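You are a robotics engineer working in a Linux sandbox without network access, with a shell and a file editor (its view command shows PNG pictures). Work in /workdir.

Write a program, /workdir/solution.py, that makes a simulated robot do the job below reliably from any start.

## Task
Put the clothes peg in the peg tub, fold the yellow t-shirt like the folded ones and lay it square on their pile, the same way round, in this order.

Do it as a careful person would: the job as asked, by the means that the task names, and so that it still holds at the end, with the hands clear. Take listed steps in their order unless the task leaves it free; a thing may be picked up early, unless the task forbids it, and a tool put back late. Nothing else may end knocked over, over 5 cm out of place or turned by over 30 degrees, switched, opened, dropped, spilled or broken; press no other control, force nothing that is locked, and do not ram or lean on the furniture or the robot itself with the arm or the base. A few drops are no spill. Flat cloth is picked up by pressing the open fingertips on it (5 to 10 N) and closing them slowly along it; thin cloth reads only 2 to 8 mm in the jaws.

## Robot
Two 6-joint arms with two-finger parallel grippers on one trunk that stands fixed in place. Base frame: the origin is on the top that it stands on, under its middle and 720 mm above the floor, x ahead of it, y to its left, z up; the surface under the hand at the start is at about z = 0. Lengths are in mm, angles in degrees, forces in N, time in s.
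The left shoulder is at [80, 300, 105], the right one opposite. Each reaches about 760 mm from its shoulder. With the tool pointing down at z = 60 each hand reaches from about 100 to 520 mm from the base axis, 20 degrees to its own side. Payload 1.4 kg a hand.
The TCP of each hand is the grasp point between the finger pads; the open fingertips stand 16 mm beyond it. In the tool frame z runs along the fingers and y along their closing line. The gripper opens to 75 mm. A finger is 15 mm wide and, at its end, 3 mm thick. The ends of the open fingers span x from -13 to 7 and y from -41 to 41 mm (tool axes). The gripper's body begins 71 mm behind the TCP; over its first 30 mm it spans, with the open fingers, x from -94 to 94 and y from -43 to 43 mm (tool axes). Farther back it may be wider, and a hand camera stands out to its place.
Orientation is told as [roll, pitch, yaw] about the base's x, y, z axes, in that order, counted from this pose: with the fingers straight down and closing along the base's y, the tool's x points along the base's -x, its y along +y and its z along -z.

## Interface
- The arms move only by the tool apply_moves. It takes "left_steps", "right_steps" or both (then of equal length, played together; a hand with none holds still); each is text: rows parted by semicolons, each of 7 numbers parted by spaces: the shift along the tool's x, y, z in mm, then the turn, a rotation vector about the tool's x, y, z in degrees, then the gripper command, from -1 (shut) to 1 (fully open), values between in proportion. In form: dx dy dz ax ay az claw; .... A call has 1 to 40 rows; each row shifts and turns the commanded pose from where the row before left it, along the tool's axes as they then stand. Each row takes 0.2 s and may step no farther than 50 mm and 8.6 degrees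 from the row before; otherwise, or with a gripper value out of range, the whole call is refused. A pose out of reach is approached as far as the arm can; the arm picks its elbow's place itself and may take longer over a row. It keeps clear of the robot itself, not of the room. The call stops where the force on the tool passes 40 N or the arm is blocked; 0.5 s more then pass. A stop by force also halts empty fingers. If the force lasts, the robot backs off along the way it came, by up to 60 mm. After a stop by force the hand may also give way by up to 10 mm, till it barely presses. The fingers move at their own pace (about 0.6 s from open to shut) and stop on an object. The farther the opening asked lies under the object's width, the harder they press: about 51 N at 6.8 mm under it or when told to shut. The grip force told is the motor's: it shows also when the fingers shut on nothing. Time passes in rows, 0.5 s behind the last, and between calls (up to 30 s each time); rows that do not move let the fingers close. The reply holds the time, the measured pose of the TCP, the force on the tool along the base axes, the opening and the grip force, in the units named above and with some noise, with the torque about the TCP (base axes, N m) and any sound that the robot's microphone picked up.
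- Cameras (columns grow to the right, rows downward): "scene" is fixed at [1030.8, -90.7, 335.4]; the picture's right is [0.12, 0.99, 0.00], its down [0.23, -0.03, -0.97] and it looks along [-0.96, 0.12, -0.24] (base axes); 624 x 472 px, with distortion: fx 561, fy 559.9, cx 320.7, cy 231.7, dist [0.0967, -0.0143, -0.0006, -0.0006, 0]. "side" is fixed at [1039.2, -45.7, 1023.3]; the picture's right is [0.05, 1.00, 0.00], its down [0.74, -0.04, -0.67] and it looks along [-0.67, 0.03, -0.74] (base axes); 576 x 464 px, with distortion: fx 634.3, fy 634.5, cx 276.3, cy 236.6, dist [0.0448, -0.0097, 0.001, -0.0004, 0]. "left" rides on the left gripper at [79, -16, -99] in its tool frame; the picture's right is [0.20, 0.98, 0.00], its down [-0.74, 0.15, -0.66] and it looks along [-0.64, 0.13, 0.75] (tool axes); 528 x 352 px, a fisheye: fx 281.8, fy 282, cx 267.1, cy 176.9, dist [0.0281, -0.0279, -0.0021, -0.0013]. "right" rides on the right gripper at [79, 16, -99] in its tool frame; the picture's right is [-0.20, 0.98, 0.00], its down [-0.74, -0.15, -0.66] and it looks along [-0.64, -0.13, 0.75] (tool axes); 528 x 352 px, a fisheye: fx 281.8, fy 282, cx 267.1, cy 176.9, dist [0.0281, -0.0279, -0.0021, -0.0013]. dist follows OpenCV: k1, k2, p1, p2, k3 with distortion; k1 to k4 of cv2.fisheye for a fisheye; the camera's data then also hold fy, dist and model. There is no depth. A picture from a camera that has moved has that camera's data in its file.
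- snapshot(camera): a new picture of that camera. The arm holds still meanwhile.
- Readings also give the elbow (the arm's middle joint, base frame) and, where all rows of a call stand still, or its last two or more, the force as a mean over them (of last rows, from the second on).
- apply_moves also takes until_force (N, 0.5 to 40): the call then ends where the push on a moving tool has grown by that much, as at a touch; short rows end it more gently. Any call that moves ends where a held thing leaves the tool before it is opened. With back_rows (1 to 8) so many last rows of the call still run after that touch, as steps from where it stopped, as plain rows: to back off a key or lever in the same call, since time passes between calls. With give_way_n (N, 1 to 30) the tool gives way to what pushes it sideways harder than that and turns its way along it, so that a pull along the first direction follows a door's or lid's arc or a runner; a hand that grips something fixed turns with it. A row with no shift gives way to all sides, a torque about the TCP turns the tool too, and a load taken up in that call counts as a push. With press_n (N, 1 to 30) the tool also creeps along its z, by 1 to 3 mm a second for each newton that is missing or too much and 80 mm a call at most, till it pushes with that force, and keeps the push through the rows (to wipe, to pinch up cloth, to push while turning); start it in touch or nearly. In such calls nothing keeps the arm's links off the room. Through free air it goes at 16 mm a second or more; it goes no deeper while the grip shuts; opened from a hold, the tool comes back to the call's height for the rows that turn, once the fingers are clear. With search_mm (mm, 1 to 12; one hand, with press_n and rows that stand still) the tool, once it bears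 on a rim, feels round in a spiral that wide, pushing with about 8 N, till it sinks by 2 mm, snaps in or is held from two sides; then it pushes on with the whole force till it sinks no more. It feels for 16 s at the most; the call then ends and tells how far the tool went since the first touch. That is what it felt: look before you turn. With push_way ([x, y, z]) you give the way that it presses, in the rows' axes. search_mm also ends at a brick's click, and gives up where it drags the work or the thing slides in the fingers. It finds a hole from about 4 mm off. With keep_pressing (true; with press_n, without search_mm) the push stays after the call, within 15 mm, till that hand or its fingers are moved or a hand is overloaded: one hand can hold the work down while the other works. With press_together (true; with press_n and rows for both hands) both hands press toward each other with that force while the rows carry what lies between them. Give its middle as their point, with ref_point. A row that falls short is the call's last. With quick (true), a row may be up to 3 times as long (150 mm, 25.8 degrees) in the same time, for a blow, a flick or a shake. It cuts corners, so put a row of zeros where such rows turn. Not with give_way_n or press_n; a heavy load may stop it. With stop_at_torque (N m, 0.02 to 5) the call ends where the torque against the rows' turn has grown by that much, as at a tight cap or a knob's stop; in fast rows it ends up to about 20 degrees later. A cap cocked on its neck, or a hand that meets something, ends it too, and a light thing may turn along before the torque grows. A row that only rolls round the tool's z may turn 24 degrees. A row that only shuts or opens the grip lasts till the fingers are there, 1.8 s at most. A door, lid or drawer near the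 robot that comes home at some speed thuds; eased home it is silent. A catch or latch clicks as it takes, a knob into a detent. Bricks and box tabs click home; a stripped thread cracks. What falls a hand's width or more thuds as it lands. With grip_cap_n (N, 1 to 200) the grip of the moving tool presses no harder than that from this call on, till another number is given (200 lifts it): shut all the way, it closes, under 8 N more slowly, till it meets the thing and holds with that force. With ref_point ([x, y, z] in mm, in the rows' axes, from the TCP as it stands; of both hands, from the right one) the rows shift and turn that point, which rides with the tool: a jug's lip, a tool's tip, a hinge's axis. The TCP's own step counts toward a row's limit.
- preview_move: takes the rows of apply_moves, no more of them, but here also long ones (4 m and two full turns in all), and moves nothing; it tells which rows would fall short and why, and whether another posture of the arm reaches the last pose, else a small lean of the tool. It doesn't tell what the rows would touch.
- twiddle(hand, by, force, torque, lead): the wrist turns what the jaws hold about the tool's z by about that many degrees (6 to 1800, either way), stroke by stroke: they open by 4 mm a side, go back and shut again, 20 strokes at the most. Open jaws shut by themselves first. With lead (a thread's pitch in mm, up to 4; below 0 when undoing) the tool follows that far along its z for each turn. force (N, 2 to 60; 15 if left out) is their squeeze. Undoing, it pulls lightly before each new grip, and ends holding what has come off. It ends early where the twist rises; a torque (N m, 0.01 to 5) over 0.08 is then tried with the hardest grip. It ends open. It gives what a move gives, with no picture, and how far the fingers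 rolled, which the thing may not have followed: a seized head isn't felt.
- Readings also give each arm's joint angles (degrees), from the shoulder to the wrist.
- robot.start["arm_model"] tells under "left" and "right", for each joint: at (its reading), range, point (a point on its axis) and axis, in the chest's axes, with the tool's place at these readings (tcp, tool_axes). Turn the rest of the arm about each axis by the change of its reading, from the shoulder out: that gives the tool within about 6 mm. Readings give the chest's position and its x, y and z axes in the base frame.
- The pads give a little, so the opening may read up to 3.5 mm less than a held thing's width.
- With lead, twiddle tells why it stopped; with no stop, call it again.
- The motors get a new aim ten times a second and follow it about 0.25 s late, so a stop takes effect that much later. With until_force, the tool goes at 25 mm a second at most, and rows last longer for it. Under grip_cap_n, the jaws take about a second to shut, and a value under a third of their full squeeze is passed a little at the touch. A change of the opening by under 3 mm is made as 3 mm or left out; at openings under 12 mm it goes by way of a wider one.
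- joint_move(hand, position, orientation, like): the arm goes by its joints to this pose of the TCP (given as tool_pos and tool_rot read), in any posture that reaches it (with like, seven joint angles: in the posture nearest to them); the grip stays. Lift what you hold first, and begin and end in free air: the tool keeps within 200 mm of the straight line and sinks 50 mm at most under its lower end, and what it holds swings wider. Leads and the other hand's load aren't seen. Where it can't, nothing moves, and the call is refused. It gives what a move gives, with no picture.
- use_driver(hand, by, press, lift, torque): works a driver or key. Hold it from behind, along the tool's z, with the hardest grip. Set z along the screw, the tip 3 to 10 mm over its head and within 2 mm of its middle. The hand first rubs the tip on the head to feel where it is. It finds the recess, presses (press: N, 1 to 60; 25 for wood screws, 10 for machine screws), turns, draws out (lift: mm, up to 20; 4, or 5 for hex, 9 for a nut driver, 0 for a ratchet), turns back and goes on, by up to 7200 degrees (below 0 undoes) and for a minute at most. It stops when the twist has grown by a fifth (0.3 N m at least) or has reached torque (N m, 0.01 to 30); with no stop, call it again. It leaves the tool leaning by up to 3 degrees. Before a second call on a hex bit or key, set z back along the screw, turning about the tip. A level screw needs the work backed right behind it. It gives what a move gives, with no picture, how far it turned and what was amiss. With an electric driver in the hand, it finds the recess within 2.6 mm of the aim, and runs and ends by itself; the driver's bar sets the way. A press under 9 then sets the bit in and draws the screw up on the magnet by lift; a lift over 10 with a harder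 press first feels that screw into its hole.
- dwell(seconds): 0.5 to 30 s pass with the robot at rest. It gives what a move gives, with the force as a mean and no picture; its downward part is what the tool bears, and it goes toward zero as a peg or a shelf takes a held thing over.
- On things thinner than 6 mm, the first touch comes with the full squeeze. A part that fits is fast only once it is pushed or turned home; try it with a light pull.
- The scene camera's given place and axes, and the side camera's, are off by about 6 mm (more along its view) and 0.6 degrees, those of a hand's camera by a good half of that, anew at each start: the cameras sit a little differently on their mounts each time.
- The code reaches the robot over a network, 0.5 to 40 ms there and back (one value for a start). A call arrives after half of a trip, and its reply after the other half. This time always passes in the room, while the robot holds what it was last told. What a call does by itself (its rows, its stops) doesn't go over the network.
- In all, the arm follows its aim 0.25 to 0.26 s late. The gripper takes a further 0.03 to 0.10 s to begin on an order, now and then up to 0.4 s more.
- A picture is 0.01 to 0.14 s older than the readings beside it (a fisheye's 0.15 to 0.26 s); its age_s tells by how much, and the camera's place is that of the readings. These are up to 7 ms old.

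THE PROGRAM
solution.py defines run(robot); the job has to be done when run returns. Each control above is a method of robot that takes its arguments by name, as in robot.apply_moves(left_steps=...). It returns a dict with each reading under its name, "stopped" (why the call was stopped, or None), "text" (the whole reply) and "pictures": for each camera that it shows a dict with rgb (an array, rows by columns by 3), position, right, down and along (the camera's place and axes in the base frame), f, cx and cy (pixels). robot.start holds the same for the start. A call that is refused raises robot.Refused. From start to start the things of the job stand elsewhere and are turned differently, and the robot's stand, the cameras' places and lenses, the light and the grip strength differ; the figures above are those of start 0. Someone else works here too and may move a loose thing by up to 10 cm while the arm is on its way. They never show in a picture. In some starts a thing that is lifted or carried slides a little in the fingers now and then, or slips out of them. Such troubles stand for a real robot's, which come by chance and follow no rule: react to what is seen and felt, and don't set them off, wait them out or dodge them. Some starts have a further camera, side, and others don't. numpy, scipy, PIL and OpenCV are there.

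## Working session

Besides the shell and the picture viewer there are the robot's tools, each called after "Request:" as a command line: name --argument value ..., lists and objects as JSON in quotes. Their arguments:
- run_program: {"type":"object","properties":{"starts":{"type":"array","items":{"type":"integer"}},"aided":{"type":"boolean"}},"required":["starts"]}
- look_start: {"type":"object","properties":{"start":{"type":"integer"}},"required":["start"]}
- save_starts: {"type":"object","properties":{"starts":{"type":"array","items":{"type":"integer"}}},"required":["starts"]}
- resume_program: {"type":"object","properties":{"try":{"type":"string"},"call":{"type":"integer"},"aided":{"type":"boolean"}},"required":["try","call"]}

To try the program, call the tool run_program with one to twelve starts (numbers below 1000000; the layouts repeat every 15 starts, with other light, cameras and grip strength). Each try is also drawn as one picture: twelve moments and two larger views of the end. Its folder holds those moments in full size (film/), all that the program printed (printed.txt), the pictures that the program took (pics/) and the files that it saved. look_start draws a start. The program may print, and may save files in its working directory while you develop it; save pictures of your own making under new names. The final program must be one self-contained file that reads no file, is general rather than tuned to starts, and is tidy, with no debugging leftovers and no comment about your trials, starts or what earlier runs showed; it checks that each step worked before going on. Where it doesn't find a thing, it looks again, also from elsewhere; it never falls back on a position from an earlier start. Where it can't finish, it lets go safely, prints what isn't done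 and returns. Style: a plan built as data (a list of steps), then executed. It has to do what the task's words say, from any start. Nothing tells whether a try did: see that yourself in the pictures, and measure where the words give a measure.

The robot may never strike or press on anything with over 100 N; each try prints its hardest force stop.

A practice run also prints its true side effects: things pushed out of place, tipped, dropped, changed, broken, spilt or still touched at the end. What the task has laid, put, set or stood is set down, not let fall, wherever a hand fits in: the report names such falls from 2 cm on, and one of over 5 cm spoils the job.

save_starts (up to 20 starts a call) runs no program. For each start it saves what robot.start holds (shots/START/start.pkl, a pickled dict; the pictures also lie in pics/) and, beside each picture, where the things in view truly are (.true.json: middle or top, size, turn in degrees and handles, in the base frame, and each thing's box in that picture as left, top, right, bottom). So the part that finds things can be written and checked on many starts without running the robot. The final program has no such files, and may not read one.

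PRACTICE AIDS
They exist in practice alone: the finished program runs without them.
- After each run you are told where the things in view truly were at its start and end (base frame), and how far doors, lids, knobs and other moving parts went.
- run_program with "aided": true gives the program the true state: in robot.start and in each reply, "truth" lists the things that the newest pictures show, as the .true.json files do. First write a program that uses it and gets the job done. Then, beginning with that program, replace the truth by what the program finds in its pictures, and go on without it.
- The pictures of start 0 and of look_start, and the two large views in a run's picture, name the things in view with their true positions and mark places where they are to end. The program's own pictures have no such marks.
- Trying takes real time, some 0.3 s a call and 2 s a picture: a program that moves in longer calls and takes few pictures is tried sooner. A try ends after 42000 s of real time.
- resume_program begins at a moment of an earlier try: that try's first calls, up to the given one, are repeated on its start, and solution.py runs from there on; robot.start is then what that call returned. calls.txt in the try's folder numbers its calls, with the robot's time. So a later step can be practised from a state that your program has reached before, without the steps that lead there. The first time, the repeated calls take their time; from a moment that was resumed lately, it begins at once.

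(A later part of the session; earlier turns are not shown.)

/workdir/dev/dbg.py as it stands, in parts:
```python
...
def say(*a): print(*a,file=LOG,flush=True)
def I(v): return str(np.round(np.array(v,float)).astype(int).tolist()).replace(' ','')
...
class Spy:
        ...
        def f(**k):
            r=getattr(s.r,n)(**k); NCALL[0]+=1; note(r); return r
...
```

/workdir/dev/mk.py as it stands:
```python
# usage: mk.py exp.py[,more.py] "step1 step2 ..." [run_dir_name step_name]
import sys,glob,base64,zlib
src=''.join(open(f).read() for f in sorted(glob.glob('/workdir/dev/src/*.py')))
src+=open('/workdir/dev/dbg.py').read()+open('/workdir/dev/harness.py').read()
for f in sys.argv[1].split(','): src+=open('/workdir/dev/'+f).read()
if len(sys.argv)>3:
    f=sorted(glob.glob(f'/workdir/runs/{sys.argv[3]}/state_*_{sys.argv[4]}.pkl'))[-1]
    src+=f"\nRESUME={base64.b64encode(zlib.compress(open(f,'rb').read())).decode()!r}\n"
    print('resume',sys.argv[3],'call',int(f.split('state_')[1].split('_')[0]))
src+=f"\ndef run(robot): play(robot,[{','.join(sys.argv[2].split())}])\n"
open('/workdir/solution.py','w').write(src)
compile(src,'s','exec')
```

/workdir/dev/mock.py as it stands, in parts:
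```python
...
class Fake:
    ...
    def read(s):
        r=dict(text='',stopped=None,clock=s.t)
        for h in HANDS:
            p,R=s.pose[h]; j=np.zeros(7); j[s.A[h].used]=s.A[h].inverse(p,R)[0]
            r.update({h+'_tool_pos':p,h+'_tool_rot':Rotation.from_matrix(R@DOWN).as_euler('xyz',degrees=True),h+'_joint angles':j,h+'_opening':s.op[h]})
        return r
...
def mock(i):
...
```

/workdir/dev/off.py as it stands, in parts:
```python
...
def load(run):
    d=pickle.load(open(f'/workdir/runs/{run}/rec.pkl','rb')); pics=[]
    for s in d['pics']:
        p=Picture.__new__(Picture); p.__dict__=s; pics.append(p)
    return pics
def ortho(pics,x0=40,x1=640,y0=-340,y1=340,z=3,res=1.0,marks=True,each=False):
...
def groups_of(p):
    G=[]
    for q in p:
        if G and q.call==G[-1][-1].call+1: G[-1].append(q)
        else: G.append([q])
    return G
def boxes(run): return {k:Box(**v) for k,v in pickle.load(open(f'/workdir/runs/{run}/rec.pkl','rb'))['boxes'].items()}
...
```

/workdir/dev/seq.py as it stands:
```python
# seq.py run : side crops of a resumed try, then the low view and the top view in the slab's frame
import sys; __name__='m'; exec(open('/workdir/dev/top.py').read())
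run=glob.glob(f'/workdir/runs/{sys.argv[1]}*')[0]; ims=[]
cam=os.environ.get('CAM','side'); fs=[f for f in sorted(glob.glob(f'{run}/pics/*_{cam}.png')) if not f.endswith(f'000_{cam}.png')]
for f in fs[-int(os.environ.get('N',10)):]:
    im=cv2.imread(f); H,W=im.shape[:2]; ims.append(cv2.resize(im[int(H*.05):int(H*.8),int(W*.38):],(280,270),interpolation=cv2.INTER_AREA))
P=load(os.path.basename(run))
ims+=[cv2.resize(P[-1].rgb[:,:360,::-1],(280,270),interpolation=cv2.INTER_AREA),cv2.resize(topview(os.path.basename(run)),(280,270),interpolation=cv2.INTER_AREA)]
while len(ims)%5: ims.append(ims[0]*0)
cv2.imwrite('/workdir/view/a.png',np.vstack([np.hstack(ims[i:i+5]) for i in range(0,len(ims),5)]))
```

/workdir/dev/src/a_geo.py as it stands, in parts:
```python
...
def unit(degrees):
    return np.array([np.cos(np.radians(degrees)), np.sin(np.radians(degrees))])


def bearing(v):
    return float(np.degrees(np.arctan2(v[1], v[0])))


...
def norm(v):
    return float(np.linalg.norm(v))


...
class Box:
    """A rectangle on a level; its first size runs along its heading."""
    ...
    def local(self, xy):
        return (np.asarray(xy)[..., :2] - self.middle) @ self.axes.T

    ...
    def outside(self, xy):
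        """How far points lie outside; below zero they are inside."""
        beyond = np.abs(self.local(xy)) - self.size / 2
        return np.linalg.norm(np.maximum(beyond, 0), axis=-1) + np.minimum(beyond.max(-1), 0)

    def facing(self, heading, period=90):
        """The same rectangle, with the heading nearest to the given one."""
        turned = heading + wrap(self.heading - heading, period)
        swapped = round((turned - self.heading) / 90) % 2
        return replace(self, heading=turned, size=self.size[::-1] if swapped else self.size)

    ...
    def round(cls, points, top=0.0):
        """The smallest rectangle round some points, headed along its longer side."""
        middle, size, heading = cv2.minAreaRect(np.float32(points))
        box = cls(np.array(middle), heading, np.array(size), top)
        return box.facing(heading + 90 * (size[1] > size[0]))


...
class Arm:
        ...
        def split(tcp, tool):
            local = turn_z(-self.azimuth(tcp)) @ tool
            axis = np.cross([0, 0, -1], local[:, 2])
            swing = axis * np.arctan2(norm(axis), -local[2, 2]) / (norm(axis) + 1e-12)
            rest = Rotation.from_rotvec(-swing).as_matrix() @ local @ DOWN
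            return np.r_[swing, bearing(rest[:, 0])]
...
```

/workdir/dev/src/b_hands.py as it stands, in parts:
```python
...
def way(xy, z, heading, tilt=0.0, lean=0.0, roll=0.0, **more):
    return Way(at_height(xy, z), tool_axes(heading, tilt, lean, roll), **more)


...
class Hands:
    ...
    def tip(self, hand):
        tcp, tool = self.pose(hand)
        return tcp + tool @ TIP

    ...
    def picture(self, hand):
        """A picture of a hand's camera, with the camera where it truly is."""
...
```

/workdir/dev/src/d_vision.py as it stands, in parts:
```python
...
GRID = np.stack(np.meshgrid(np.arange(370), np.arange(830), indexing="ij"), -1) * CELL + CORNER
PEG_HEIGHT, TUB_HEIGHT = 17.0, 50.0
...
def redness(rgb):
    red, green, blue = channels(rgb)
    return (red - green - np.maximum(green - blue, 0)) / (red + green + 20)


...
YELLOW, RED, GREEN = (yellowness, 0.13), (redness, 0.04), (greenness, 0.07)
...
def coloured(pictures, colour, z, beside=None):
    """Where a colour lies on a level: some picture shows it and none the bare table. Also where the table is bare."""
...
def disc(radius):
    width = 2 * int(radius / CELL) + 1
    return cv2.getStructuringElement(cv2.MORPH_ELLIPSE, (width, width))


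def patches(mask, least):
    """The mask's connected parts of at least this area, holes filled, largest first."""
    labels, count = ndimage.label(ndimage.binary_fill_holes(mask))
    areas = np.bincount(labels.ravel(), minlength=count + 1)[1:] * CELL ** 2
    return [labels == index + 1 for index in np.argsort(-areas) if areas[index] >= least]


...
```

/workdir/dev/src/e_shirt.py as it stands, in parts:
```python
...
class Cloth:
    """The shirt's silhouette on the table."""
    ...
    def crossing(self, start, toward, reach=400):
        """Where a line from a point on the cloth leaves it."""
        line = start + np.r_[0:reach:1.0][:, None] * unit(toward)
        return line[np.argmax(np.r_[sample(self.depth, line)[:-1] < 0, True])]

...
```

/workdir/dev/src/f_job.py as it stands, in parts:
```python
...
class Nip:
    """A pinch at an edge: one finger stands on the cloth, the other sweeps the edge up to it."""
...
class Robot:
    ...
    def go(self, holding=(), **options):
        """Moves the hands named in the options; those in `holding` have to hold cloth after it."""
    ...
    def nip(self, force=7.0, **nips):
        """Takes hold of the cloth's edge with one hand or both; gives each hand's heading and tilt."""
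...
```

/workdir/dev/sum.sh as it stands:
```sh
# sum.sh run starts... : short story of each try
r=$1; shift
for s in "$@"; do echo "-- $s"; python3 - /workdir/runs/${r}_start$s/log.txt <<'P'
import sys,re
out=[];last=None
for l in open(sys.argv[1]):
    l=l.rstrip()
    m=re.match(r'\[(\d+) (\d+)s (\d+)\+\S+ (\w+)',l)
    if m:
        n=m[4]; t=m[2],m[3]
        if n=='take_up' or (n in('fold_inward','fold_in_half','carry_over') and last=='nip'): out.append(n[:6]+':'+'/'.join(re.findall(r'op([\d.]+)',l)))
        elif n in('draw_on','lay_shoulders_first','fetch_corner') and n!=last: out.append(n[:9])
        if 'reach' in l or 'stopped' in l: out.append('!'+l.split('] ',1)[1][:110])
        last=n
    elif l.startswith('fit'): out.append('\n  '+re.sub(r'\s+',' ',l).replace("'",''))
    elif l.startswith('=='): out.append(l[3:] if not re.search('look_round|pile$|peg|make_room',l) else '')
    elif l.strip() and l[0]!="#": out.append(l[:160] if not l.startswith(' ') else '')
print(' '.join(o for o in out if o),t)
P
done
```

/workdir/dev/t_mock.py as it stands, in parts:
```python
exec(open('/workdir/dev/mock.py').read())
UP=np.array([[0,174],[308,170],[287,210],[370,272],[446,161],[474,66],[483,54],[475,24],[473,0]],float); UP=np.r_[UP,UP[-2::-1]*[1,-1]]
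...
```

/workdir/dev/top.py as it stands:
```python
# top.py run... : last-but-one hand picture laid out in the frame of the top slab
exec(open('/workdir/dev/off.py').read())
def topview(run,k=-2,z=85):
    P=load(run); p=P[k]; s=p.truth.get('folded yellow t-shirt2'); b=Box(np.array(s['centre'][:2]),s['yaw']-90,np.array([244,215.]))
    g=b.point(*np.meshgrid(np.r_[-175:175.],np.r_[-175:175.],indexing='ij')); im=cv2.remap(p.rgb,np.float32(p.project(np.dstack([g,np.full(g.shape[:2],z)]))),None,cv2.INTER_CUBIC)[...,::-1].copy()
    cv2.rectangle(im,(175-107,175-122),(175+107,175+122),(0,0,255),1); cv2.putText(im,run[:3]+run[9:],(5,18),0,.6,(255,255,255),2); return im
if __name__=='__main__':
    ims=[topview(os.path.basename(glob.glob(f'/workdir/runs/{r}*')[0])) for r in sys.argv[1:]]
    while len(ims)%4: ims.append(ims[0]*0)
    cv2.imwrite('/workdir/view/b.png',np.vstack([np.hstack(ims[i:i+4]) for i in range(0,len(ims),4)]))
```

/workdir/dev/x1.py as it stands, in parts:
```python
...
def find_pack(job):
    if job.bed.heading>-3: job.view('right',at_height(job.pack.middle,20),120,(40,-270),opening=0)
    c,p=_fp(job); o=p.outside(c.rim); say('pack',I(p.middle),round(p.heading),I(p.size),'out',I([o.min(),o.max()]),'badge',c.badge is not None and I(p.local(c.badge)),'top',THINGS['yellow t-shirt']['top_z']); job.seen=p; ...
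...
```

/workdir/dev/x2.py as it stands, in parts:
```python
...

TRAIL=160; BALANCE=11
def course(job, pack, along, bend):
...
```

View /workdir/view/a.png

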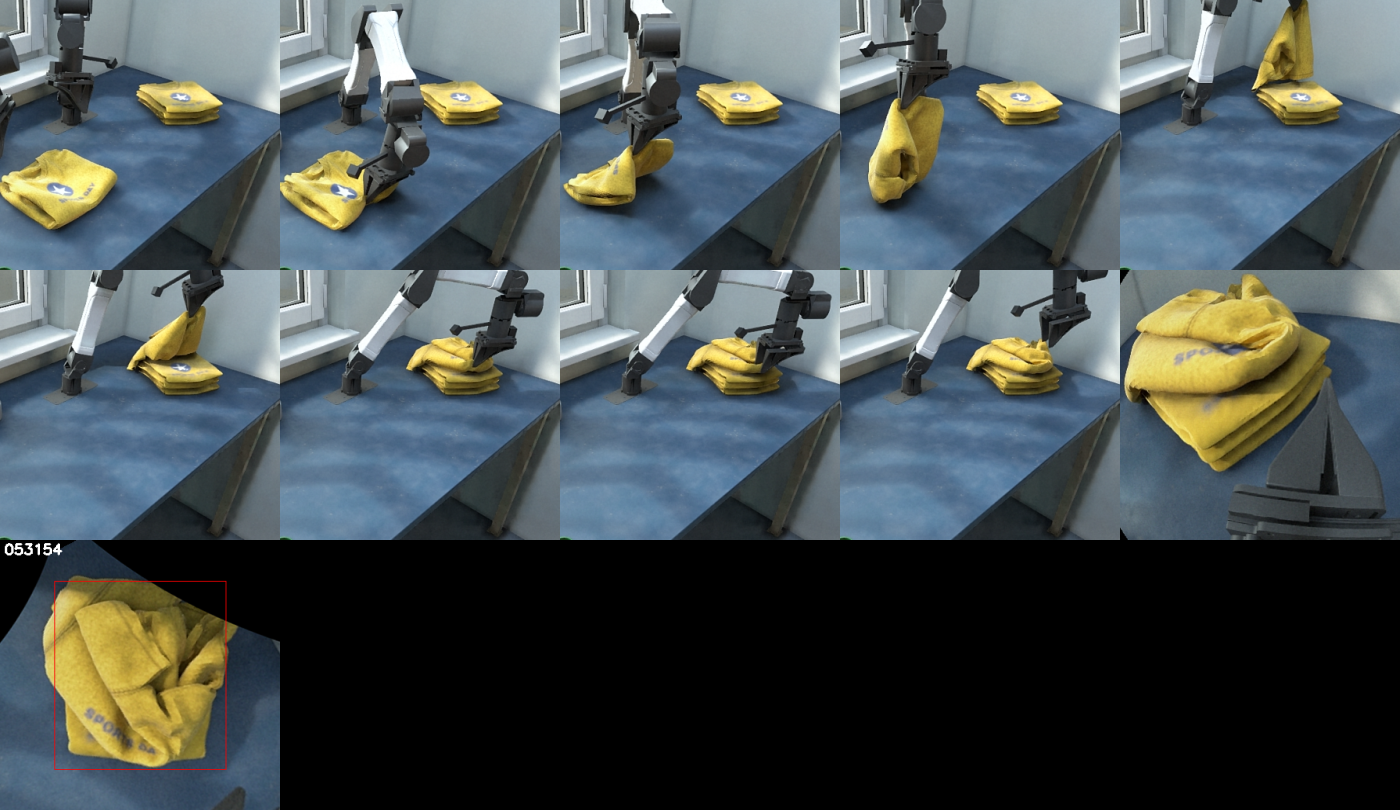

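```bash
cd /workdir/dev; python3 - <<'E'
s=open('x2.py').read()
s=s[:s.index('TRAIL=160')]+'''
TRAIL=150; BALANCE=11; ALONG=8
def course(job, pack, first, second):
    grip, share = np.array([ALONG, pack.size[1] / 2 - 38]), np.linspace(0, 1, 25)[:, None]
    start, end = pack.point(*grip), job.pile.point(*grip)
    path, places = start + (end - start) * share + 6.75 * share * (1 - share) * (first * (1 - share) + second * share) * [1, 0], [pack]
    for step, point in zip(np.diff(path, axis=0), path[1:]):
        swing = unit(bearing(step) - places[-1].heading - bearing(grip - [BALANCE, -15]))[1] * norm(step) / TRAIL
        place = replace(pack, heading=places[-1].heading + np.degrees(swing))
        places.append(replace(place, middle=point - grip @ place.axes))
    return path, places
def tr(job,w):
    job.hands.picture('left'); t=THINGS['yellow t-shirt']; b=Box.round(np.array(t['corners'])[:,:2]).facing(w); say('   truth',I(b.middle),round(b.heading),I(b.size),'neck',round(bearing(np.array(t['centre'])-t['neck'])),'model',round(w),'slab',I(THINGS['folded yellow t-shirt2']['centre'][:2]))
def plan(job,pack):
    def cost(first, second):
        places = course(job, pack, first, second)[1]
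        gap = min(replace(place, middle=place.point(0, 15), size=place.size - [0, 30]).outside(job.hands.arms['left'].base) for place in places)
        return abs(places[-1].heading - job.pile.heading) + max(50 - gap, 0) / 2 + (first / 80) ** 2 + (second / 80) ** 2
    return min(((first, second) for first in np.r_[-120:121:15.0] for second in np.r_[-180:181:10.0]), key=lambda pair: cost(*pair))
def lay_on_pile(job):
    hands, pile, hand = job.hands, job.pile, "left"
    cloth, pack = find_pack(job)
    bends=plan(job,pack); say('bends',I(bends))
    edge = cloth.crossing(pack.point(ALONG, 0), pack.heading + 90)
    job.nip(FORCE, **{hand: Nip(edge, pack.heading - 90, pack.heading, *NIP)})
    path, places = course(job, pack, *bends)
    off = pack.local(hands.tip(hand)) - pack.local(path[0]) + [0, 18]
    top = pile.top + 7
    def at(index, z, beyond=0.0, **more):
        place = places[index] if index + 1 < len(path) else pile
        return way(path[index] + (off + [0, beyond]) @ place.axes, z, places[min(index+2,24)].heading if index<22 else pile.heading, 0, -20, **more)
    def height(index):
        return np.interp(norm(path[-1] - path[index]), [0, 35, 80, 150, 230, 480, 600], [top + 24, top + 70, top + 95, top + 80, 125, 110, 40])
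    for idx in (2,4,6,8,10,12,14),(16,18,),(20,21),(22,23,24):
        job.go(left=[at(index, height(index)) for index in idx], holding=[hand], speed=150); tr(job,places[idx[-1]].heading)
    job.go(left=[at(24, top + 16)], fine=True, speed=150)
    job.go(left=[at(24, top + 18, 19, opening=48, rows=3), at(24, top + 24, 45), at(24, top + 100, 50)], fine=True, speed=130)
FORCE,NIP=10.0,(54,6,0)
'''
open('x2.py','w').write(s)
E
python3 mk.py x2.py "lay_on_pile look" 049_start154 fold_in_half; cat > /tmp/t.py <<'E'
exec(open('/workdir/dev/mock.py').read())
s=open('/workdir/dev/x2.py').read(); exec(s[s.index('TRAIL=150'):])
for i in range(15):
    job=mock(i); pack=Box(np.array([280,0.]) if i not in(7,14) else np.array([270,-60.]),job.bed.heading,np.array([228,220.])); b=plan(job,pack); path,pl=course(job,pack,*b)
    print(i,I(b),'want',job.pile.heading,'got',[round(pl[k].heading) for k in (12,16,20,24)],'gap',round(min(p.outside([60,300]) for p in pl)),I(path[8::4]))
E
python3 /tmp/t.py
```

```text
resume 049_start154 call 144
0 [30, 10] want 11 got [2, 6, 9, 11] gap 98 [[299, 267], [286, 364], [265, 461], [241, 559], [216, 656]]
1 [15, 80] want 25 got [-11, -6, 6, 25] gap 143 [[325, 243], [341, 328], [339, 413], [307, 498], [233, 584]]
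2 [60, -110] want -20 got [16, 19, 9, -20] gap 44 [[287, 247], [236, 335], [195, 423], [196, 510], [269, 598]]
3 [75, -80] want -5 got [16, 22, 16, -5] gap 47 [[298, 249], [246, 338], [195, 426], [174, 515], [212, 603]]
4 [75, -150] want -30 got [20, 22, 6, -30] gap 47 [[288, 275], [224, 377], [175, 479], [182, 581], [287, 682]]
5 [30, 80] want 30 got [-7, 0, 13, 30] gap 133 [[323, 260], [329, 354], [314, 448], [268, 542], [184, 636]]
6 [0, -10] want -9 got [-4, -5, -7, -9] gap 113 [[298, 248], [303, 335], [309, 423], [319, 511], [334, 599]]
7 [-30, -60] want -25 got [7, 2, -10, -25] gap 50 [[240, 141], [229, 207], [236, 272], [265, 337], [323, 403]]
8 [30, -100] want -25 got [13, 12, 0, -24] gap 53 [[273, 255], [236, 346], [212, 438], [226, 529], [302, 621]]
9 [-15, -40] want -17 got [1, -2, -9, -17] gap 80 [[267, 285], [262, 391], [268, 497], [289, 603], [330, 710]]
10 [45, -60] want -3 got [15, 17, 12, -3] gap 52 [[270, 282], [226, 387], [184, 492], [165, 597], [189, 701]]
11 [0, 30] want 5 got [-7, -6, -2, 5] gap 124 [[304, 239], [315, 322], [320, 406], [315, 489], [292, 572]]
12 [30, 40] want 21 got [-1, 5, 12, 21] gap 105 [[305, 255], [298, 347], [277, 439], [242, 530], [190, 622]]
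13 [45, 80] want 19 got [-19, -11, 2, 19] gap 183 [[387, 268], [414, 366], [418, 464], [392, 563], [329, 661]]
14 [15, 40] want 4 got [-21, -17, -9, 3] gap 144 [[345, 107], [360, 158], [366, 209], [356, 260], [326, 311]]
```

Request:
resume_program --try "049_start154" --call 144 --aided true

```text
start 154: the program ran to its end; ended at 207 s after 33 calls; force stops 0; side effects: none; picture: runs/054_start154/film.png
truly, at the start (base frame, mm): clothes peg middle [330.0, -42.0, 9.0], turned 71.0 degrees; tub top [459.0, -180.0, 4.0], turned 176.0 degrees; yellow t-shirt middle [303.0, 218.0, 26.0], its own corners (two of the hem, then the upper outer ends) [[353.0, 251.0, 6.0], [335.0, 200.0, 2.0], [287.0, 249.0, 1.0], [331.0, 75.0, 7.0]], the middle of its top edge [270.0, 173.0, 2.0], 20% lying open; peg tub middle [459.0, -180.0, 25.0], turned 176.0 degrees; price sign middle [363.0, -535.0, 48.0], turned 90.0 degrees; coin plate middle [415.0, -535.0, 38.0], turned 90.0 degrees; parts block middle [383.0, -535.0, 24.0], turned 90.0 degrees; chute plate middle [475.0, -535.0, 35.0], turned 90.0 degrees; centre rod middle [310.0, -535.0, 70.0], turned 90.0 degrees; dosing wheel middle [213.0, -535.0, 21.0], turned 90.0 degrees; folded yellow t-shirt middle [244.0, 624.0, 52.0], turned 60.0 degrees; folded yellow t-shirt middle [238.0, 619.0, 31.0], turned 61.0 degrees; coin box middle [392.0, -661.0, 51.0], turned 105.0 degrees; folded yellow t-shirt middle [246.0, 622.0, 10.0], turned 58.0 degrees; domed lid middle [248.0, -665.0, 24.0], turned 90.0 degrees
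truly, at the end (base frame, mm): clothes peg middle [480.0, -298.0, 13.0], turned 3.0 degrees; tub top [478.0, -300.0, 4.0], turned -180.0 degrees; yellow t-shirt middle [245.0, 626.0, 76.0], its own corners (two of the hem, then the upper outer ends) [[151.0, 612.0, 65.0], [185.0, 710.0, 65.0], [344.0, 694.0, 78.0], [261.0, 571.0, 68.0]], the middle of its top edge [148.0, 707.0, 60.0], 31% lying open; folded yellow t-shirt middle [249.0, 632.0, 52.0], turned 59.0 degrees; folded yellow t-shirt middle [238.0, 619.0, 31.0], turned 61.0 degrees; folded yellow t-shirt middle [246.0, 622.0, 10.0], turned 58.0 degrees; centre rod middle [310.0, -535.0, 70.0], turned 90.0 degrees; price sign middle [363.0, -535.0, 48.0], turned 90.0 degrees; dosing wheel middle [213.0, -535.0, 21.0], turned 90.0 degrees; coin plate middle [415.0, -535.0, 38.0], turned 90.0 degrees; parts block middle [383.0, -535.0, 24.0], turned 90.0 degrees; chute plate middle [475.0, -535.0, 35.0], turned 90.0 degrees; coin box middle [392.0, -661.0, 51.0], turned 105.0 degrees; domed lid middle [248.0, -665.0, 24.0], turned 90.0 degrees
```

```bash
cd /workdir/dev; cut -c1-110 /workdir/runs/054_start154/log.txt | tail -n +8 | grep -v view; N=8 python3 seq.py 054
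```

```text
[151 85s 193+2.4] nip |l [288,92,7]e[-1,1,8] h4 t6 lv-6 F[-1,3,14] op8.4
[152 194s 197+3.8] lay_on_pile |l [184,447,119]e[1,-2,-4] h18 t18 lv-17 F[-1,-1,-4] op8.1
   truth [212,414] 28 [226,174] neck 16 model 23 slab [244,624]
[156 227s 198+1.5] lay_on_pile |l [166,545,135]e[2,-2,-1] h3 t9 lv-6 F[1,-1,-2] op8.1
   truth [180,498] 9 [224,178] neck -8 model 15 slab [244,624]
[160 266s 200+1.6] lay_on_pile |l [201,616,154]e[0,-4,0] h-20 t4 lv3 F[-4,-6,-4] op8.1
   truth [182,562] -17 [214,184] neck -30 model -3 slab [244,624]
[164 317s 202+2.1] lay_on_pile |l [291,688,91]e[-9,-4,0] h-31 t3 lv3 F[-6,-7,-3] op8.1
   truth [213,628] -32 [215,231] neck -38 model -32 slab [249,632]
[168 341s 203+0.9] lay_on_pile |l [300,692,85]e[1,1,2] h-31 t4 lv4 F[6,8,3] op8.1
[171 381s 205+2.0] lay_on_pile |l [336,738,163]e[10,4,-4] h-32 t22 lv22 F[-6,-7,-5] op47.8
== look
corners [[-140,-88],[74,-115],[97,115],[-100,122]] top 107.0 slab ('[-5,15]', 1)
```

View /workdir/view/a.png

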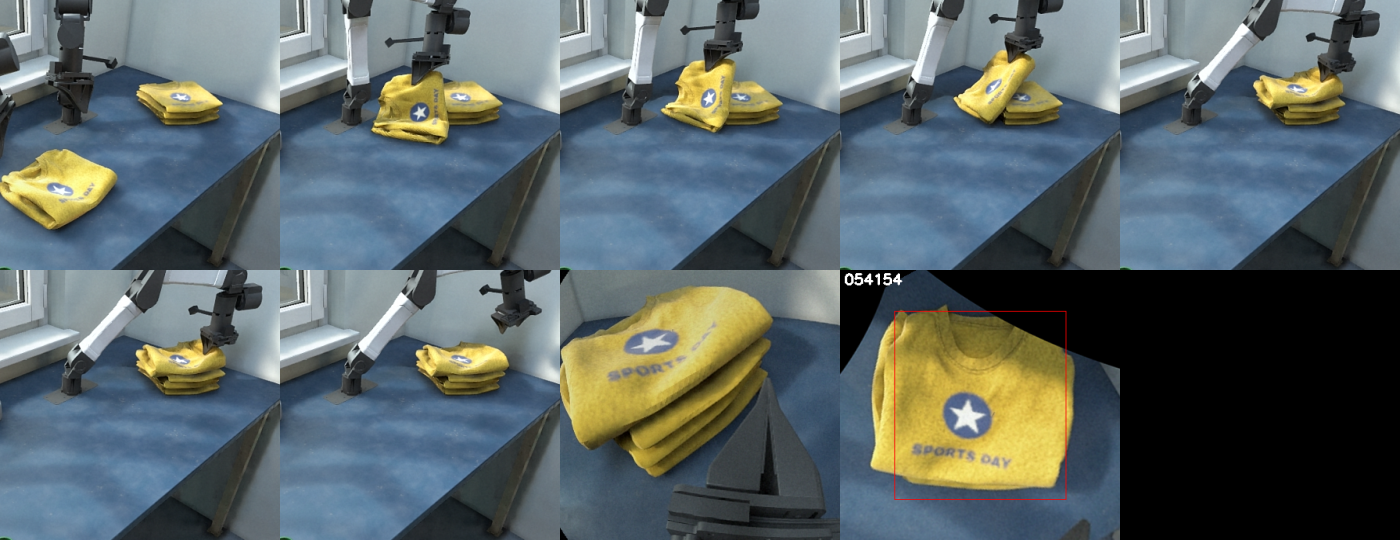

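```bash
cd /workdir/dev; cat pick.py; cat > /tmp/v.py <<'E'
exec(open('/workdir/dev/off.py').read())
rows=[]
for s in (157,162,154):
    P=load(f'049_start{s}'); L=open(f'/workdir/runs/049_start{s}/log.txt').read().split('\n')
    a=[int(os.path.basename(f).split('_')[1]) for n in('spread_shirt','fold_in_half') for f in glob.glob(f'/workdir/runs/049_start{s}/state_*_{n}.pkl')]
    G=[g for g in groups_of(P) if len(g)==2 and a[0]<g[0].call<a[1]]
    ims=[ortho(g,0,600,-330,290,res=2.2,z=6) for g in G][:4]
    p=[p for p in P if p.call>a[1] and p.hand=='left'][0]; ims.append(ortho([p],0,600,-330,290,res=2.2,z=18))
    while len(ims)<5: ims.insert(-1,ims[0]*0)
    rows.append(np.hstack(ims))
cv2.imwrite('/workdir/view/a.png',np.vstack(rows))
E
python3 /tmp/v.py; for s in 157 162; do sed -n '/== fold_sleeves/,/== lay_on/p' /workdir/runs/049_start$s/log.txt | grep -E "neck|fold_in" | cut -c1-200; done
```

```text
# pick.py run start:index ... : orthos of the index-th overlook ; env X window, R res, C columns
exec(open('/workdir/dev/off.py').read())
run=sys.argv[1]; ims=[]; res=float(os.environ.get('R',1.4)); C=int(os.environ.get('C',3))
X=[int(v) for v in os.environ.get('X','30,600,-300,340').split(',')]
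for a in sys.argv[2:]:
    s,*ks=a.split(':'); d=f'{run}_start{s}'; P=load(d)
    G=[g for g in groups_of(P)[int(os.environ.get('SKIP',8)):] if len(g)==2 and {p.hand for p in g}=={'left','right'}]
    for k in ks:
        if not -len(G)<=int(k)<len(G): continue
        im=ortho(G[int(k)],*X,res=res,z=float(os.environ.get('Z',3))); cv2.putText(im,f'{s}:{k}',(5,18),0,.6,(255,255,255),2); ims.append(im)
while len(ims)%C: ims.append(ims[0]*0)
cv2.imwrite('/workdir/view/a.png',np.vstack([np.hstack(ims[i:i+C]) for i in range(0,len(ims),C)]))
neck -2.0deg 483 sd2.4 1 w [-236,271] foot 41
[120 1224s 148+3.6] fold_inward |l [334,-106,24]e[0,1,1] h-23 t20 lv12 F[-2,2,0] op2.2
[121 1246s 150+1.9] fold_inward |l [308,-154,76]e[1,1,-5] h-23 t26 lv4 F[-6,13,-4] op14.2
neck -1.8deg 478 sd2.4 1 w [-238,114] foot 43
[129 1313s 160+2.8] fold_inward |r [322,-60,25]e[-1,-1,1] h18 t22 lv-22 F[1,1,0] op3.0
[130 1336s 162+2.0] fold_inward |r [309,-6,77]e[3,0,-4] h16 t19 lv-17 F[5,8,1] op14.0
== fold_in_half
neck -1.8deg 481 sd2.0 1 w [-122,112] foot 51
[138 1440s 172+2.2] fold_in_half |l [571,-34,42]e[-2,0,2] h-51 t38 lv2 F[-13,8,-3] op3.6 |r [531,-201,39]e[-3,1,-1] h28 t38 lv-1 F[-7,0,-1] op3.2
[140 1522s 176+4.2] fold_in_half |l [208,52,26]e[1,0,2] h-158 t36 lv31 F[1,0,2] op3.6 |r [177,-118,25]e[0,0,1] h134 t36 lv-31 F[-1,1,2] op3.2
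[142 1558s 178+2.2] fold_in_half |l [260,104,148]e[1,1,-2] h-122 t18 lv15 F[-4,4,-5] op21.6 |r [202,-184,147]e[-2,0,-3] h99 t18 lv-14 F[0,-3,-6] op22.0
neck 1.0deg 482 sd1.1 1 w [-214,244] foot 0
[118 1166s 146+2.7] fold_inward |l [373,10,20]e[0,4,-3] h-26 t21 lv21 F[-5,7,0] op3.1
[119 1202s 148+2.0] fold_inward |l [348,-44,77]e[1,-1,-4] h-24 t21 lv16 F[-3,6,-4] op14.1
neck 1.2deg 483 sd1.2 1 w [-216,107] foot 3
[127 1338s 158+2.5] fold_inward |r [381,-4,23]e[0,-1,0] h18 t20 lv-19 F[9,9,1] op3.8
[128 1367s 160+1.9] fold_inward |r [361,48,76]e[1,-1,-5] h16 t21 lv-12 F[-6,-7,-4] op13.9
== fold_in_half
neck 0.5deg 476 sd1.1 1 w [-132,107] foot 14
[136 1504s 168+1.5] fold_inward |r [113,-82,25]e[1,-1,1] h3 t23 lv-22 F[-2,-8,0] op1.9
[137 1530s 170+2.0] fold_inward |r [113,-27,78]e[1,-1,-4] h3 t12 lv-11 F[-3,-5,-3] op13.9
neck 0.5deg 483 sd1.1 1 w [-116,107] foot 13
[145 1738s 179+2.0] fold_in_half |l [589,97,40]e[-3,3,0] h-39 t37 lv2 F[-2,2,0] op3.4 |r [592,-67,40]e[-1,1,0] h40 t38 lv-2 F[8,4,1] op2.1
[147 1864s 183+4.3] fold_in_half |l [205,87,26]e[1,1,2] h-146 t36 lv31 F[-2,3,-2] op3.1 |r [208,-77,26]e[3,-1,2] h146 t36 lv-32 F[3,1,2] op1.9
[149 1995s 190+6.8] fold_in_half |l [245,147,147]e[1,1,-3] h-109 t18 lv15 F[-1,4,-6] op22.3 |r [245,-136,147]e[0,0,-3] h111 t18 lv-15 F[-2,-3,-4] op21.8
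```

View /workdir/view/a.png

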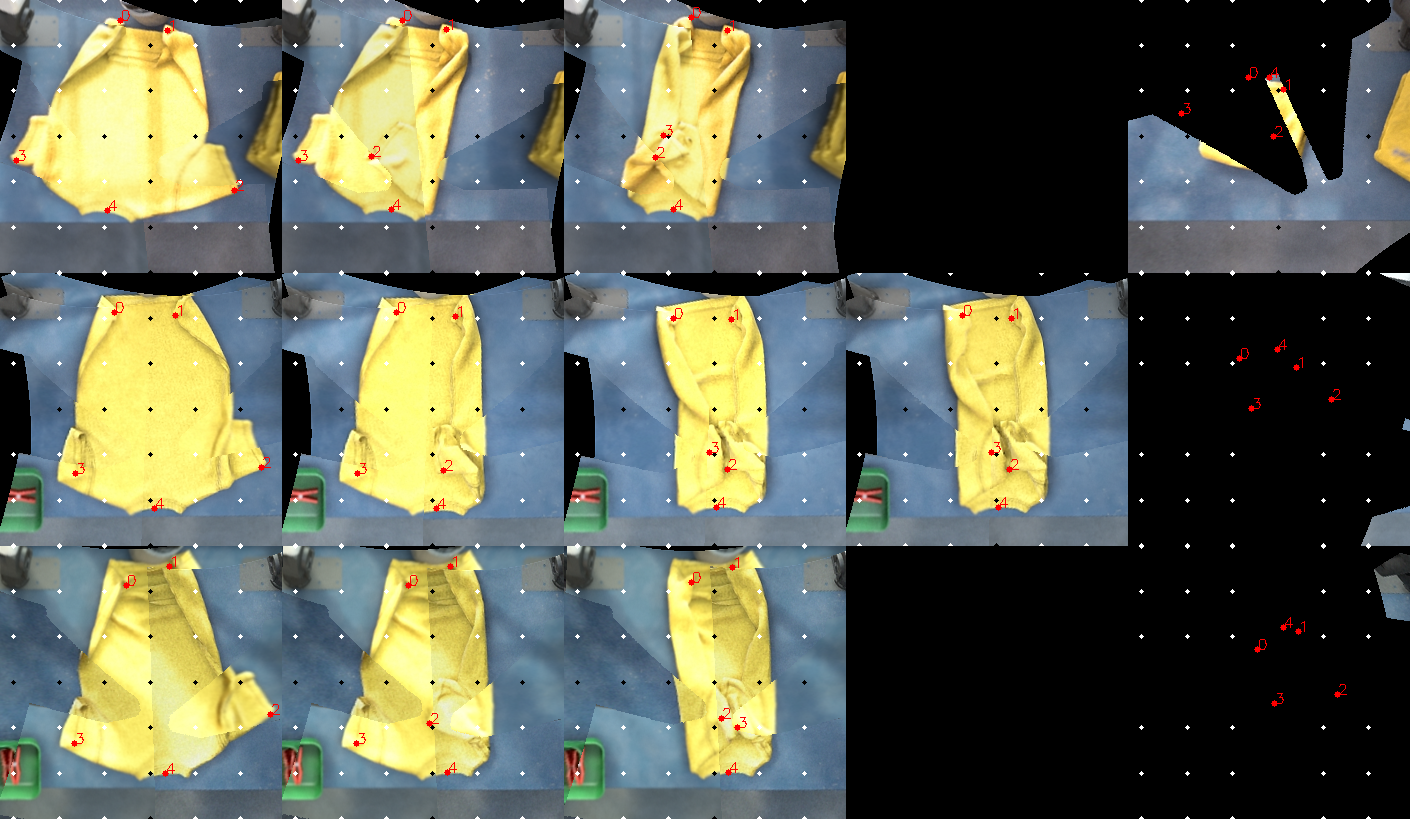

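```bash
cd /workdir/dev; cat > strips.py <<'E'
# strips.py run starts: half widths (right, left) along the strip before the half fold
exec(open('/workdir/dev/off.py').read())
run=sys.argv[1]
for s in sys.argv[2:]:
    d=f'{run}_start{s}'; fs=sorted(glob.glob(f'/workdir/runs/{d}/state_*_fold_in_half.pkl'))
    if not fs: continue
    P=load(d); st=pickle.load(open(fs[-1],'rb')); B={k:Box(**v[1]) for k,v in st['attrs'].items() if isinstance(v,tuple) and v[0]=='Box'}
    g=[g for g in groups_of(P) if len(g)==2 and g[0].call<st['ncall']][-1]
    c=Cloth(g,B['table'],B['pile'],10); f=B['shirt']
    w=[[round(abs(f.local(c.crossing(f.point(a,0),f.heading+sd*90))[1])) for a in (45,80,130,190,250,310,370,430)] for sd in(-1,1)]
    t=g[0].truth['yellow t-shirt']; print(s,'R',w[0],'L',w[1],'tips',I(f.local(np.array(t['own_corners']))),'top',t['top_z'])
E
python3 strips.py 049 152 153 154 155 157 159 162; for s in 150 151 160 164; do bash sum.sh 049 $s | cut -c1-420; done; grep -h "out of reach" /workdir/runs/049_start1{55,60,62,64}/log.txt | cut -c1-330
```

```text
152 R [95, 100, 97, 98, 95, 91, 94, 90] L [70, 112, 114, 106, 102, 103, 103, 102] tips [[86, -51], [100, 61], [383, 4], [374, -12]] top 45.0
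153 R [90, 95, 97, 98, 98, 98, 98, 102] L [91, 96, 100, 100, 101, 105, 109, 109] tips [[49, -52], [48, 40], [337, 40], [356, -15]] top 45.0
154 R [113, 122, 111, 111, 101, 99, 93, 90] L [91, 102, 111, 110, 109, 111, 105, 99] tips [[60, -54], [32, 38], [361, -8], [385, 26]] top 45.0
155 R [95, 97, 101, 100, 96, 96, 93, 93] L [103, 111, 108, 105, 105, 108, 108, 108] tips [[55, -60], [59, 59], [376, 17], [330, 0]] top 41.0
157 R [0, 86, 101, 106, 104, 104, 110, 121] L [0, 113, 97, 89, 90, 91, 93, 94] tips [[52, -47], [63, 36], [368, -62], [317, -56]] top 49.0
159 R [105, 107, 106, 103, 100, 98, 95, 94] L [92, 93, 97, 98, 99, 99, 98, 99] tips [[29, -67], [36, 44], [321, -2], [379, 7]] top 43.0
162 R [117, 117, 118, 111, 93, 92, 94, 92] L [75, 88, 97, 104, 108, 108, 107, 107] tips [[57, -77], [65, 29], [396, 23], [357, -16]] top 44.0
-- 150
spread_shirt 
  fit None face 1 hem None take_u:2.5 take_u:2.1 span 513 draw_on 
  fit ends face 1 hem ([434,91], -174, 308) take_u:3.8/2.9 span 310 draw_on neck 5.0deg 423 sd1.5 0 w [-182,280] foot -10 
  fit hem face 1 hem None take_u:2.3/3.4 span 498 draw_on 
  fit ends face 1 hem ([521,18], -171, 336) take_u:2.1/2.3 span 309 draw_on neck -5.8deg 466 sd1.1 0 w [-240,222] foot 4 
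  fit hem face 1 hem None FAILED Traceback (most recent call last): SystemError: enough ('1735', '195')
-- 151
spread_shirt 
  fit None face 1 hem None take_u:2.2 take_u:3.8 span 504 draw_on 
  fit ends face -1 hem None take_u:2.5/1.8 span 581 draw_on 
  fit ends face 1 hem None take_u:2.2/2.2 span 328 span 312 draw_on 
  fit hem face -1 hem ([450,-33], 167, 339) take_u:3.0 fetch_cor take_u:3.5 take_u:2.5 span 429 take_u:2.5 span 522 draw_on 
  fit ends face 1 hem None FAILED Traceback (most recent call last): SystemError: enough ('2450', '236')
-- 160
spread_shirt 
  fit None face 1 hem None take_u:2.7 take_u:2.3 span 518 draw_on 
  fit ends face -1 hem ([335,78], -170, 341) take_u:3.1/4.3 span 342 draw_on !draw_on right hand out of reach, approached as far as the arm can: row 1 (row 1: the arm would meet the robot' neck 6.5deg 356 sd3.7 0 w [-185,155] foot 41 
  fit hem face 1 hem ([324,-15], -180, 338) take_u:2.3/2.7 span 354 span 350 draw_on !draw_on right hand out of reach, approached as far as the arm can: row 1 (row 1: the arm would meet the robot' neck -6.8deg 411 sd5.3 0 w [-251,255] foot -7 
  fit hem face 1 hem None !nip stopped in row 5 (right hand): the force on the tool passed its limit at 40 N (the readings are from after RECOVER a move was cut short (stopped in row 5 (right hand): the force on the tool passed its limit at 40 N (the readings are from after the stop); the commande 
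  fit None face 1 hem None FAILED Traceback (most recent call last): SystemError: enough ('1645', '172')
-- 164
spread_shirt 
  fit None face 1 hem None take_u:2.6 take_u:4.2 span 536 draw_on 
  fit ends face -1 hem ([397,-169], -180, 318) take_u:1.4/1.6 !stretch stopped in row 3 (right hand): the held thing left the tool; the commanded pose is now the measured on RECOVER a move was cut short (stopped in row 3 (right hand): the held thing left the tool; the commanded pose is now the measured one) 
  fit None face -1 hem None take_u:3.0 take_u:2.2 span 516 draw_on 
  fit ends face -1 hem ([369,-212], 168, 348) take_u:2.9/1.0 span 336 draw_on !draw_on right hand out of reach, approached as far as the arm can: row 1 (row 1: the arm would meet the robot' RECOVER a move was cut short (out of reach) 
  fit None face 1 hem None FAILED Traceback (most recent call last): SystemError: enough ('2225', '205')
[106 901s 127+5.7] draw_on left hand out of reach, approached as far as the arm can: row 1 (row 1: the arm would meet the robot's body; short by 7.0 mm and 2.0 degrees) right hand out of reach, approached as far as the arm can: row 1 (row 1: the arm would meet the robot's body; short by 9.0 mm and 2.0 degrees) |l [75,164,14]e[5,
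[102 915s 120+5.5] draw_on right hand out of reach, approached as far as the arm can: row 1 (row 1: the arm would meet the robot's body; short by 14.0 mm and 3.0 degrees) |l [69,165,15]e[-1,-4,1] h-150 t1 lv1 F[0,-5,1] op2.7 |r [82,-163,19]e[12,6,5] h150 t2 lv1 F[1,-1,1] op3.9
[122 1412s 150+5.9] draw_on right hand out of reach, approached as far as the arm can: row 1 (row 1: the arm would meet the robot's body; short by 11.0 mm and 2.0 degrees) |l [71,167,14]e[1,-2,0] h-150 t0 lv0 F[2,2,-2] op2.0 |r [82,-168,19]e[12,0,5] h149 t2 lv2 F[0,0,0] op1.6
[103 849s 126+5.3] draw_on right hand out of reach, approached as far as the arm can: row 1 (row 1: the arm would meet the robot's body; short by 13.0 mm and 3.0 degrees) |l [69,164,14]e[-1,-3,0] h-150 t0 lv0 F[1,-3,0] op2.3 |r [77,-157,15]e[7,9,1] h150 t6 lv6 F[0,1,2] op1.7
[155 2162s 199+6.6] draw_on right hand out of reach, approached as far as the arm can: row 1 (row 1: the arm would meet the robot's body; short by 31.0 mm and 24.0 degrees) |l [140,136,18]e[5,-4,4] h-170 t1 lv1 F[2,0,2] op2.7 |r [70,-169,40]e[50,5,26] h129 t15 lv9 F[0,1,0] op1.0
RECOVER a move was cut short (out of reach)
```

```bash
cd /workdir/dev; R=2.3 C=5 X=0,620,-320,320 python3 pick.py 049 150:1:2:3:4 151:1:2:3:5 155:1:2 160:1:2:3 164:1:3
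```

```text
(no output)
```

View /workdir/view/a.png

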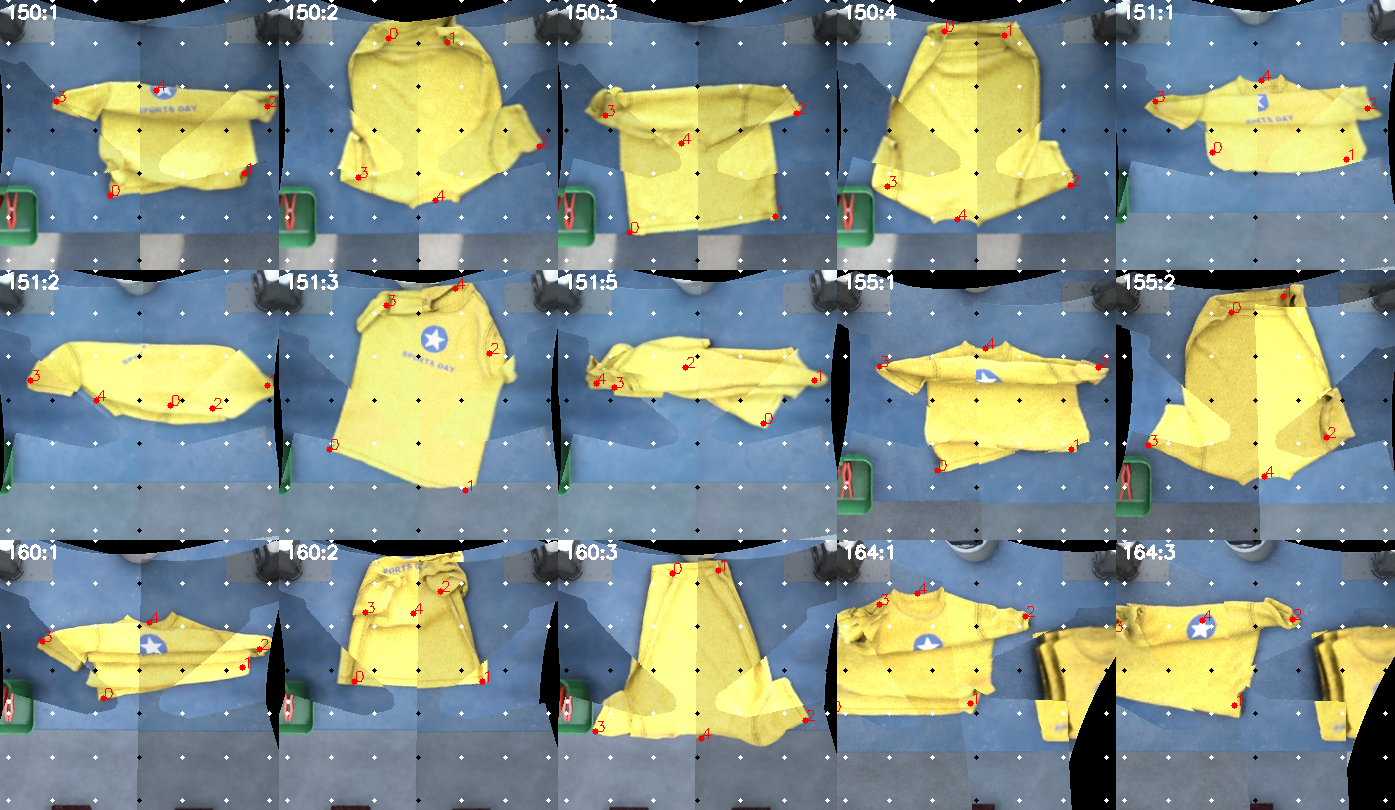

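```bash
cd /workdir/dev; grep -A14 "hem (.\[397" /workdir/runs/049_start164/log.txt | cut -c1-190; grep -E "^\[1(4[0-9])" /workdir/runs/049_start164/log.txt | cut -c1-190; tail -12 /workdir/runs/049_start163/log.txt | cut -c1-140; cat > /tmp/v.py <<'E'
exec(open('/workdir/dev/off.py').read())
P=load('049_start163'); p=P[-1]; B=boxes('049_start163')
m=coloured([p],RED,PEG_HEIGHT/2)[0]
for patch in patches(cv2.morphologyEx(np.uint8(m), cv2.MORPH_CLOSE, disc(7)), 100): b=Box.round(GRID[patch]); print(I(b.middle),I(b.size),patch.sum()*4)
print(B['tub'],B['table'].outside(B['tub'].middle), p.truth['clothes peg'])
r=redness(p.rgb); cv2.imwrite('/workdir/view/a.png',np.hstack([p.rgb[...,::-1],np.dstack([np.uint8(r>0.04)*255]*3)]))
E
python3 /tmp/v.py
```

```text
fit ends face -1 hem ('[397,-169]', -180, 318)
[94 907s 118+2.2] nip |l [335,36,81]e[-3,1,5] h1 t5 lv-5 F[5,-3,3] op39.7 |r [343,-340,79]e[3,0,2] h0 t4 lv4 F[4,-2,2] op40.0
[95 908s 119+0.7] nip |l [336,34,44]e[-2,-1,4] h1 t5 lv-5 F[4,-2,3] op39.7 |r [342,-340,42]e[2,0,2] h0 t4 lv4 F[1,0,3] op40.0
[96 915s 119+0.8] nip |l [338,35,17]e[-1,0,0] h0 t4 lv-4 F[7,-4,1] op39.7 |r [339,-340,16]e[-1,0,-1] h0 t4 lv4 F[-2,1,1] op40.0
[97 936s 121+1.8] nip |l [336,46,-1]e[-3,28,1] h1 t2 lv1 F[-2,7,8] op0.0 |r [337,-327,0]e[-3,-5,2] h0 t4 lv3 F[2,-2,8] op3.7
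[98 959s 122+1.3] nip |l [339,23,34]e[1,-1,-3] h0 t4 lv-4 F[7,-4,1] op39.7
[99 969s 123+0.8] nip |l [338,24,19]e[-1,0,2] h0 t4 lv-4 F[7,-3,1] op39.7
[100 998s 125+1.7] nip |l [334,32,-1]e[-4,27,4] h0 t2 lv1 F[-3,8,8] op0.0
[101 1022s 126+1.4] nip |l [339,12,33]e[1,0,-4] h0 t4 lv-4 F[3,-2,0] op40.5
[102 1034s 127+0.7] nip |l [339,12,21]e[1,0,5] h0 t4 lv-4 F[4,-3,3] op40.5
[103 1066s 129+1.7] nip |l [336,-2,1]e[-3,5,9] h0 t4 lv-4 F[-3,4,9] op1.4
[104 1092s 130+1.1] take_up |l [334,-3,119]e[-2,-2,-1] h-0 t12 lv-9 F[-3,4,-4] op1.4 |r [338,-326,117]e[1,1,-3] h0 t12 lv-1 F[-4,1,-5] op1.6
[105 1125s 132+1.7] stretch stopped in row 3 (right hand): the held thing left the tool; the commanded pose is now the measured one |l [383,5,224]e[-179,32,-261] h-59 t31 lv10 F[0,0,0] op1.4
RECOVER a move was cut short (stopped in row 3 (right hand): the held thing left the tool; the commanded pose is now the measured one)
[106 1163s 133+1.7] recover |l [362,6,44]e[2,1,-1] h-0 t1 lv-1 F[-8,6,-4] op1.4
[140 1860s 181+1.9] overlook |l [300,118,339] h82 t62 lv-36 F[2,1,1] op75.0 |r [370,-269,324] h-112 t61 lv32 F[0,0,0] op74.9 T [[310,-367,2],[380,-48,2],[183,87,13],[211,-327,6],[185,-121,2]
[143 1864s 183+2.1] nip |l [348,-36,78]e[-1,-2,0] h-13 t7 lv-5 F[6,-6,5] op40.0 |r [277,-369,82]e[1,-1,5] h-13 t4 lv4 F[4,0,3] op39.8
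[144 1865s 184+0.7] nip |l [349,-37,41]e[0,-4,0] h-13 t7 lv-4 F[7,-8,3] op40.0 |r [277,-367,43]e[1,1,3] h-12 t4 lv4 F[1,-2,2] op39.8
[145 1870s 185+0.8] nip |l [348,-33,16]e[-1,1,-2] h-13 t7 lv-4 F[8,-9,2] op40.0 |r [276,-367,17]e[0,0,0] h-12 t4 lv4 F[-1,0,2] op39.8
[146 1912s 187+1.7] nip |l [346,-44,1]e[1,7,2] h-13 t6 lv-3 F[-8,10,4] op2.9 |r [276,-355,0]e[-4,-4,2] h-12 t4 lv4 F[0,-3,11] op3.7
[147 1945s 188+1.2] take_up |l [347,-46,116]e[1,-2,-4] h-13 t12 lv-7 F[-6,7,-5] op2.9 |r [275,-354,120]e[-1,1,0] h-12 t12 lv0 F[2,0,-1] op1.0
[148 2003s 190+2.3] stretch |l [557,-32,481]e[-3,-2,-5] h-48 t88 lv81 F[-3,4,-2] op2.7 |r [456,-318,481]e[0,0,-4] h37 t80 lv-74 F[1,2,4] op1.0 T [[474,-337,402],[571,-91,477],[605,41,211],[4
[149 2017s 191+0.7] stretch |l [563,-24,477]e[-2,-5,-8] h-51 t88 lv82 F[-1,-1,-1] op2.7 |r [455,-326,481]e[3,3,-5] h39 t80 lv-75 F[2,1,2] op1.0 T [[462,-339,400],[576,-87,474],[584,39,198],[
[51 128s 59+1.4] view |r [358,-88,144] h-59 t25 lv11 F[-4,0,-2] op75.0 T [[265,293,6],[251,241,2],[199,286,1],[257,116,7],[189,209,2]]
FAILED Traceback (most recent call last):
  File "solution.py", line 1659, in play
    say('==',f.__name__); f(job); save_state(job,f.__name__)
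                          ~^^^^^
  File "solution.py", line 1154, in put_peg_in_tub
    check_peg(job, tub)
    ~~~~~~~~~^^^^^^^^^^
  File "solution.py", line 1160, in check_peg
    raise Trouble("the clothes peg isn't in the tub")
<run_path>.Trouble: the clothes peg isn't in the tub

[627, -50] [76, 62] 4488
[337, -66] [41, 20] 680
[385, -56] [34, 24] 344
Box(middle=array([354.38839722, -61.40245056]), heading=101.9761323928833, size=array([112.46729279, 111.99299622]), top=50.0) -183.61160278320312 {'name': 'clothes peg', 'centre': [359.0, -60.0, 13.0], 'size': [82.0, 27.0, 17.0], 'yaw': -171.0, 'tilt': 0, 'foot_top_z': [4.0, 21.0]}
```

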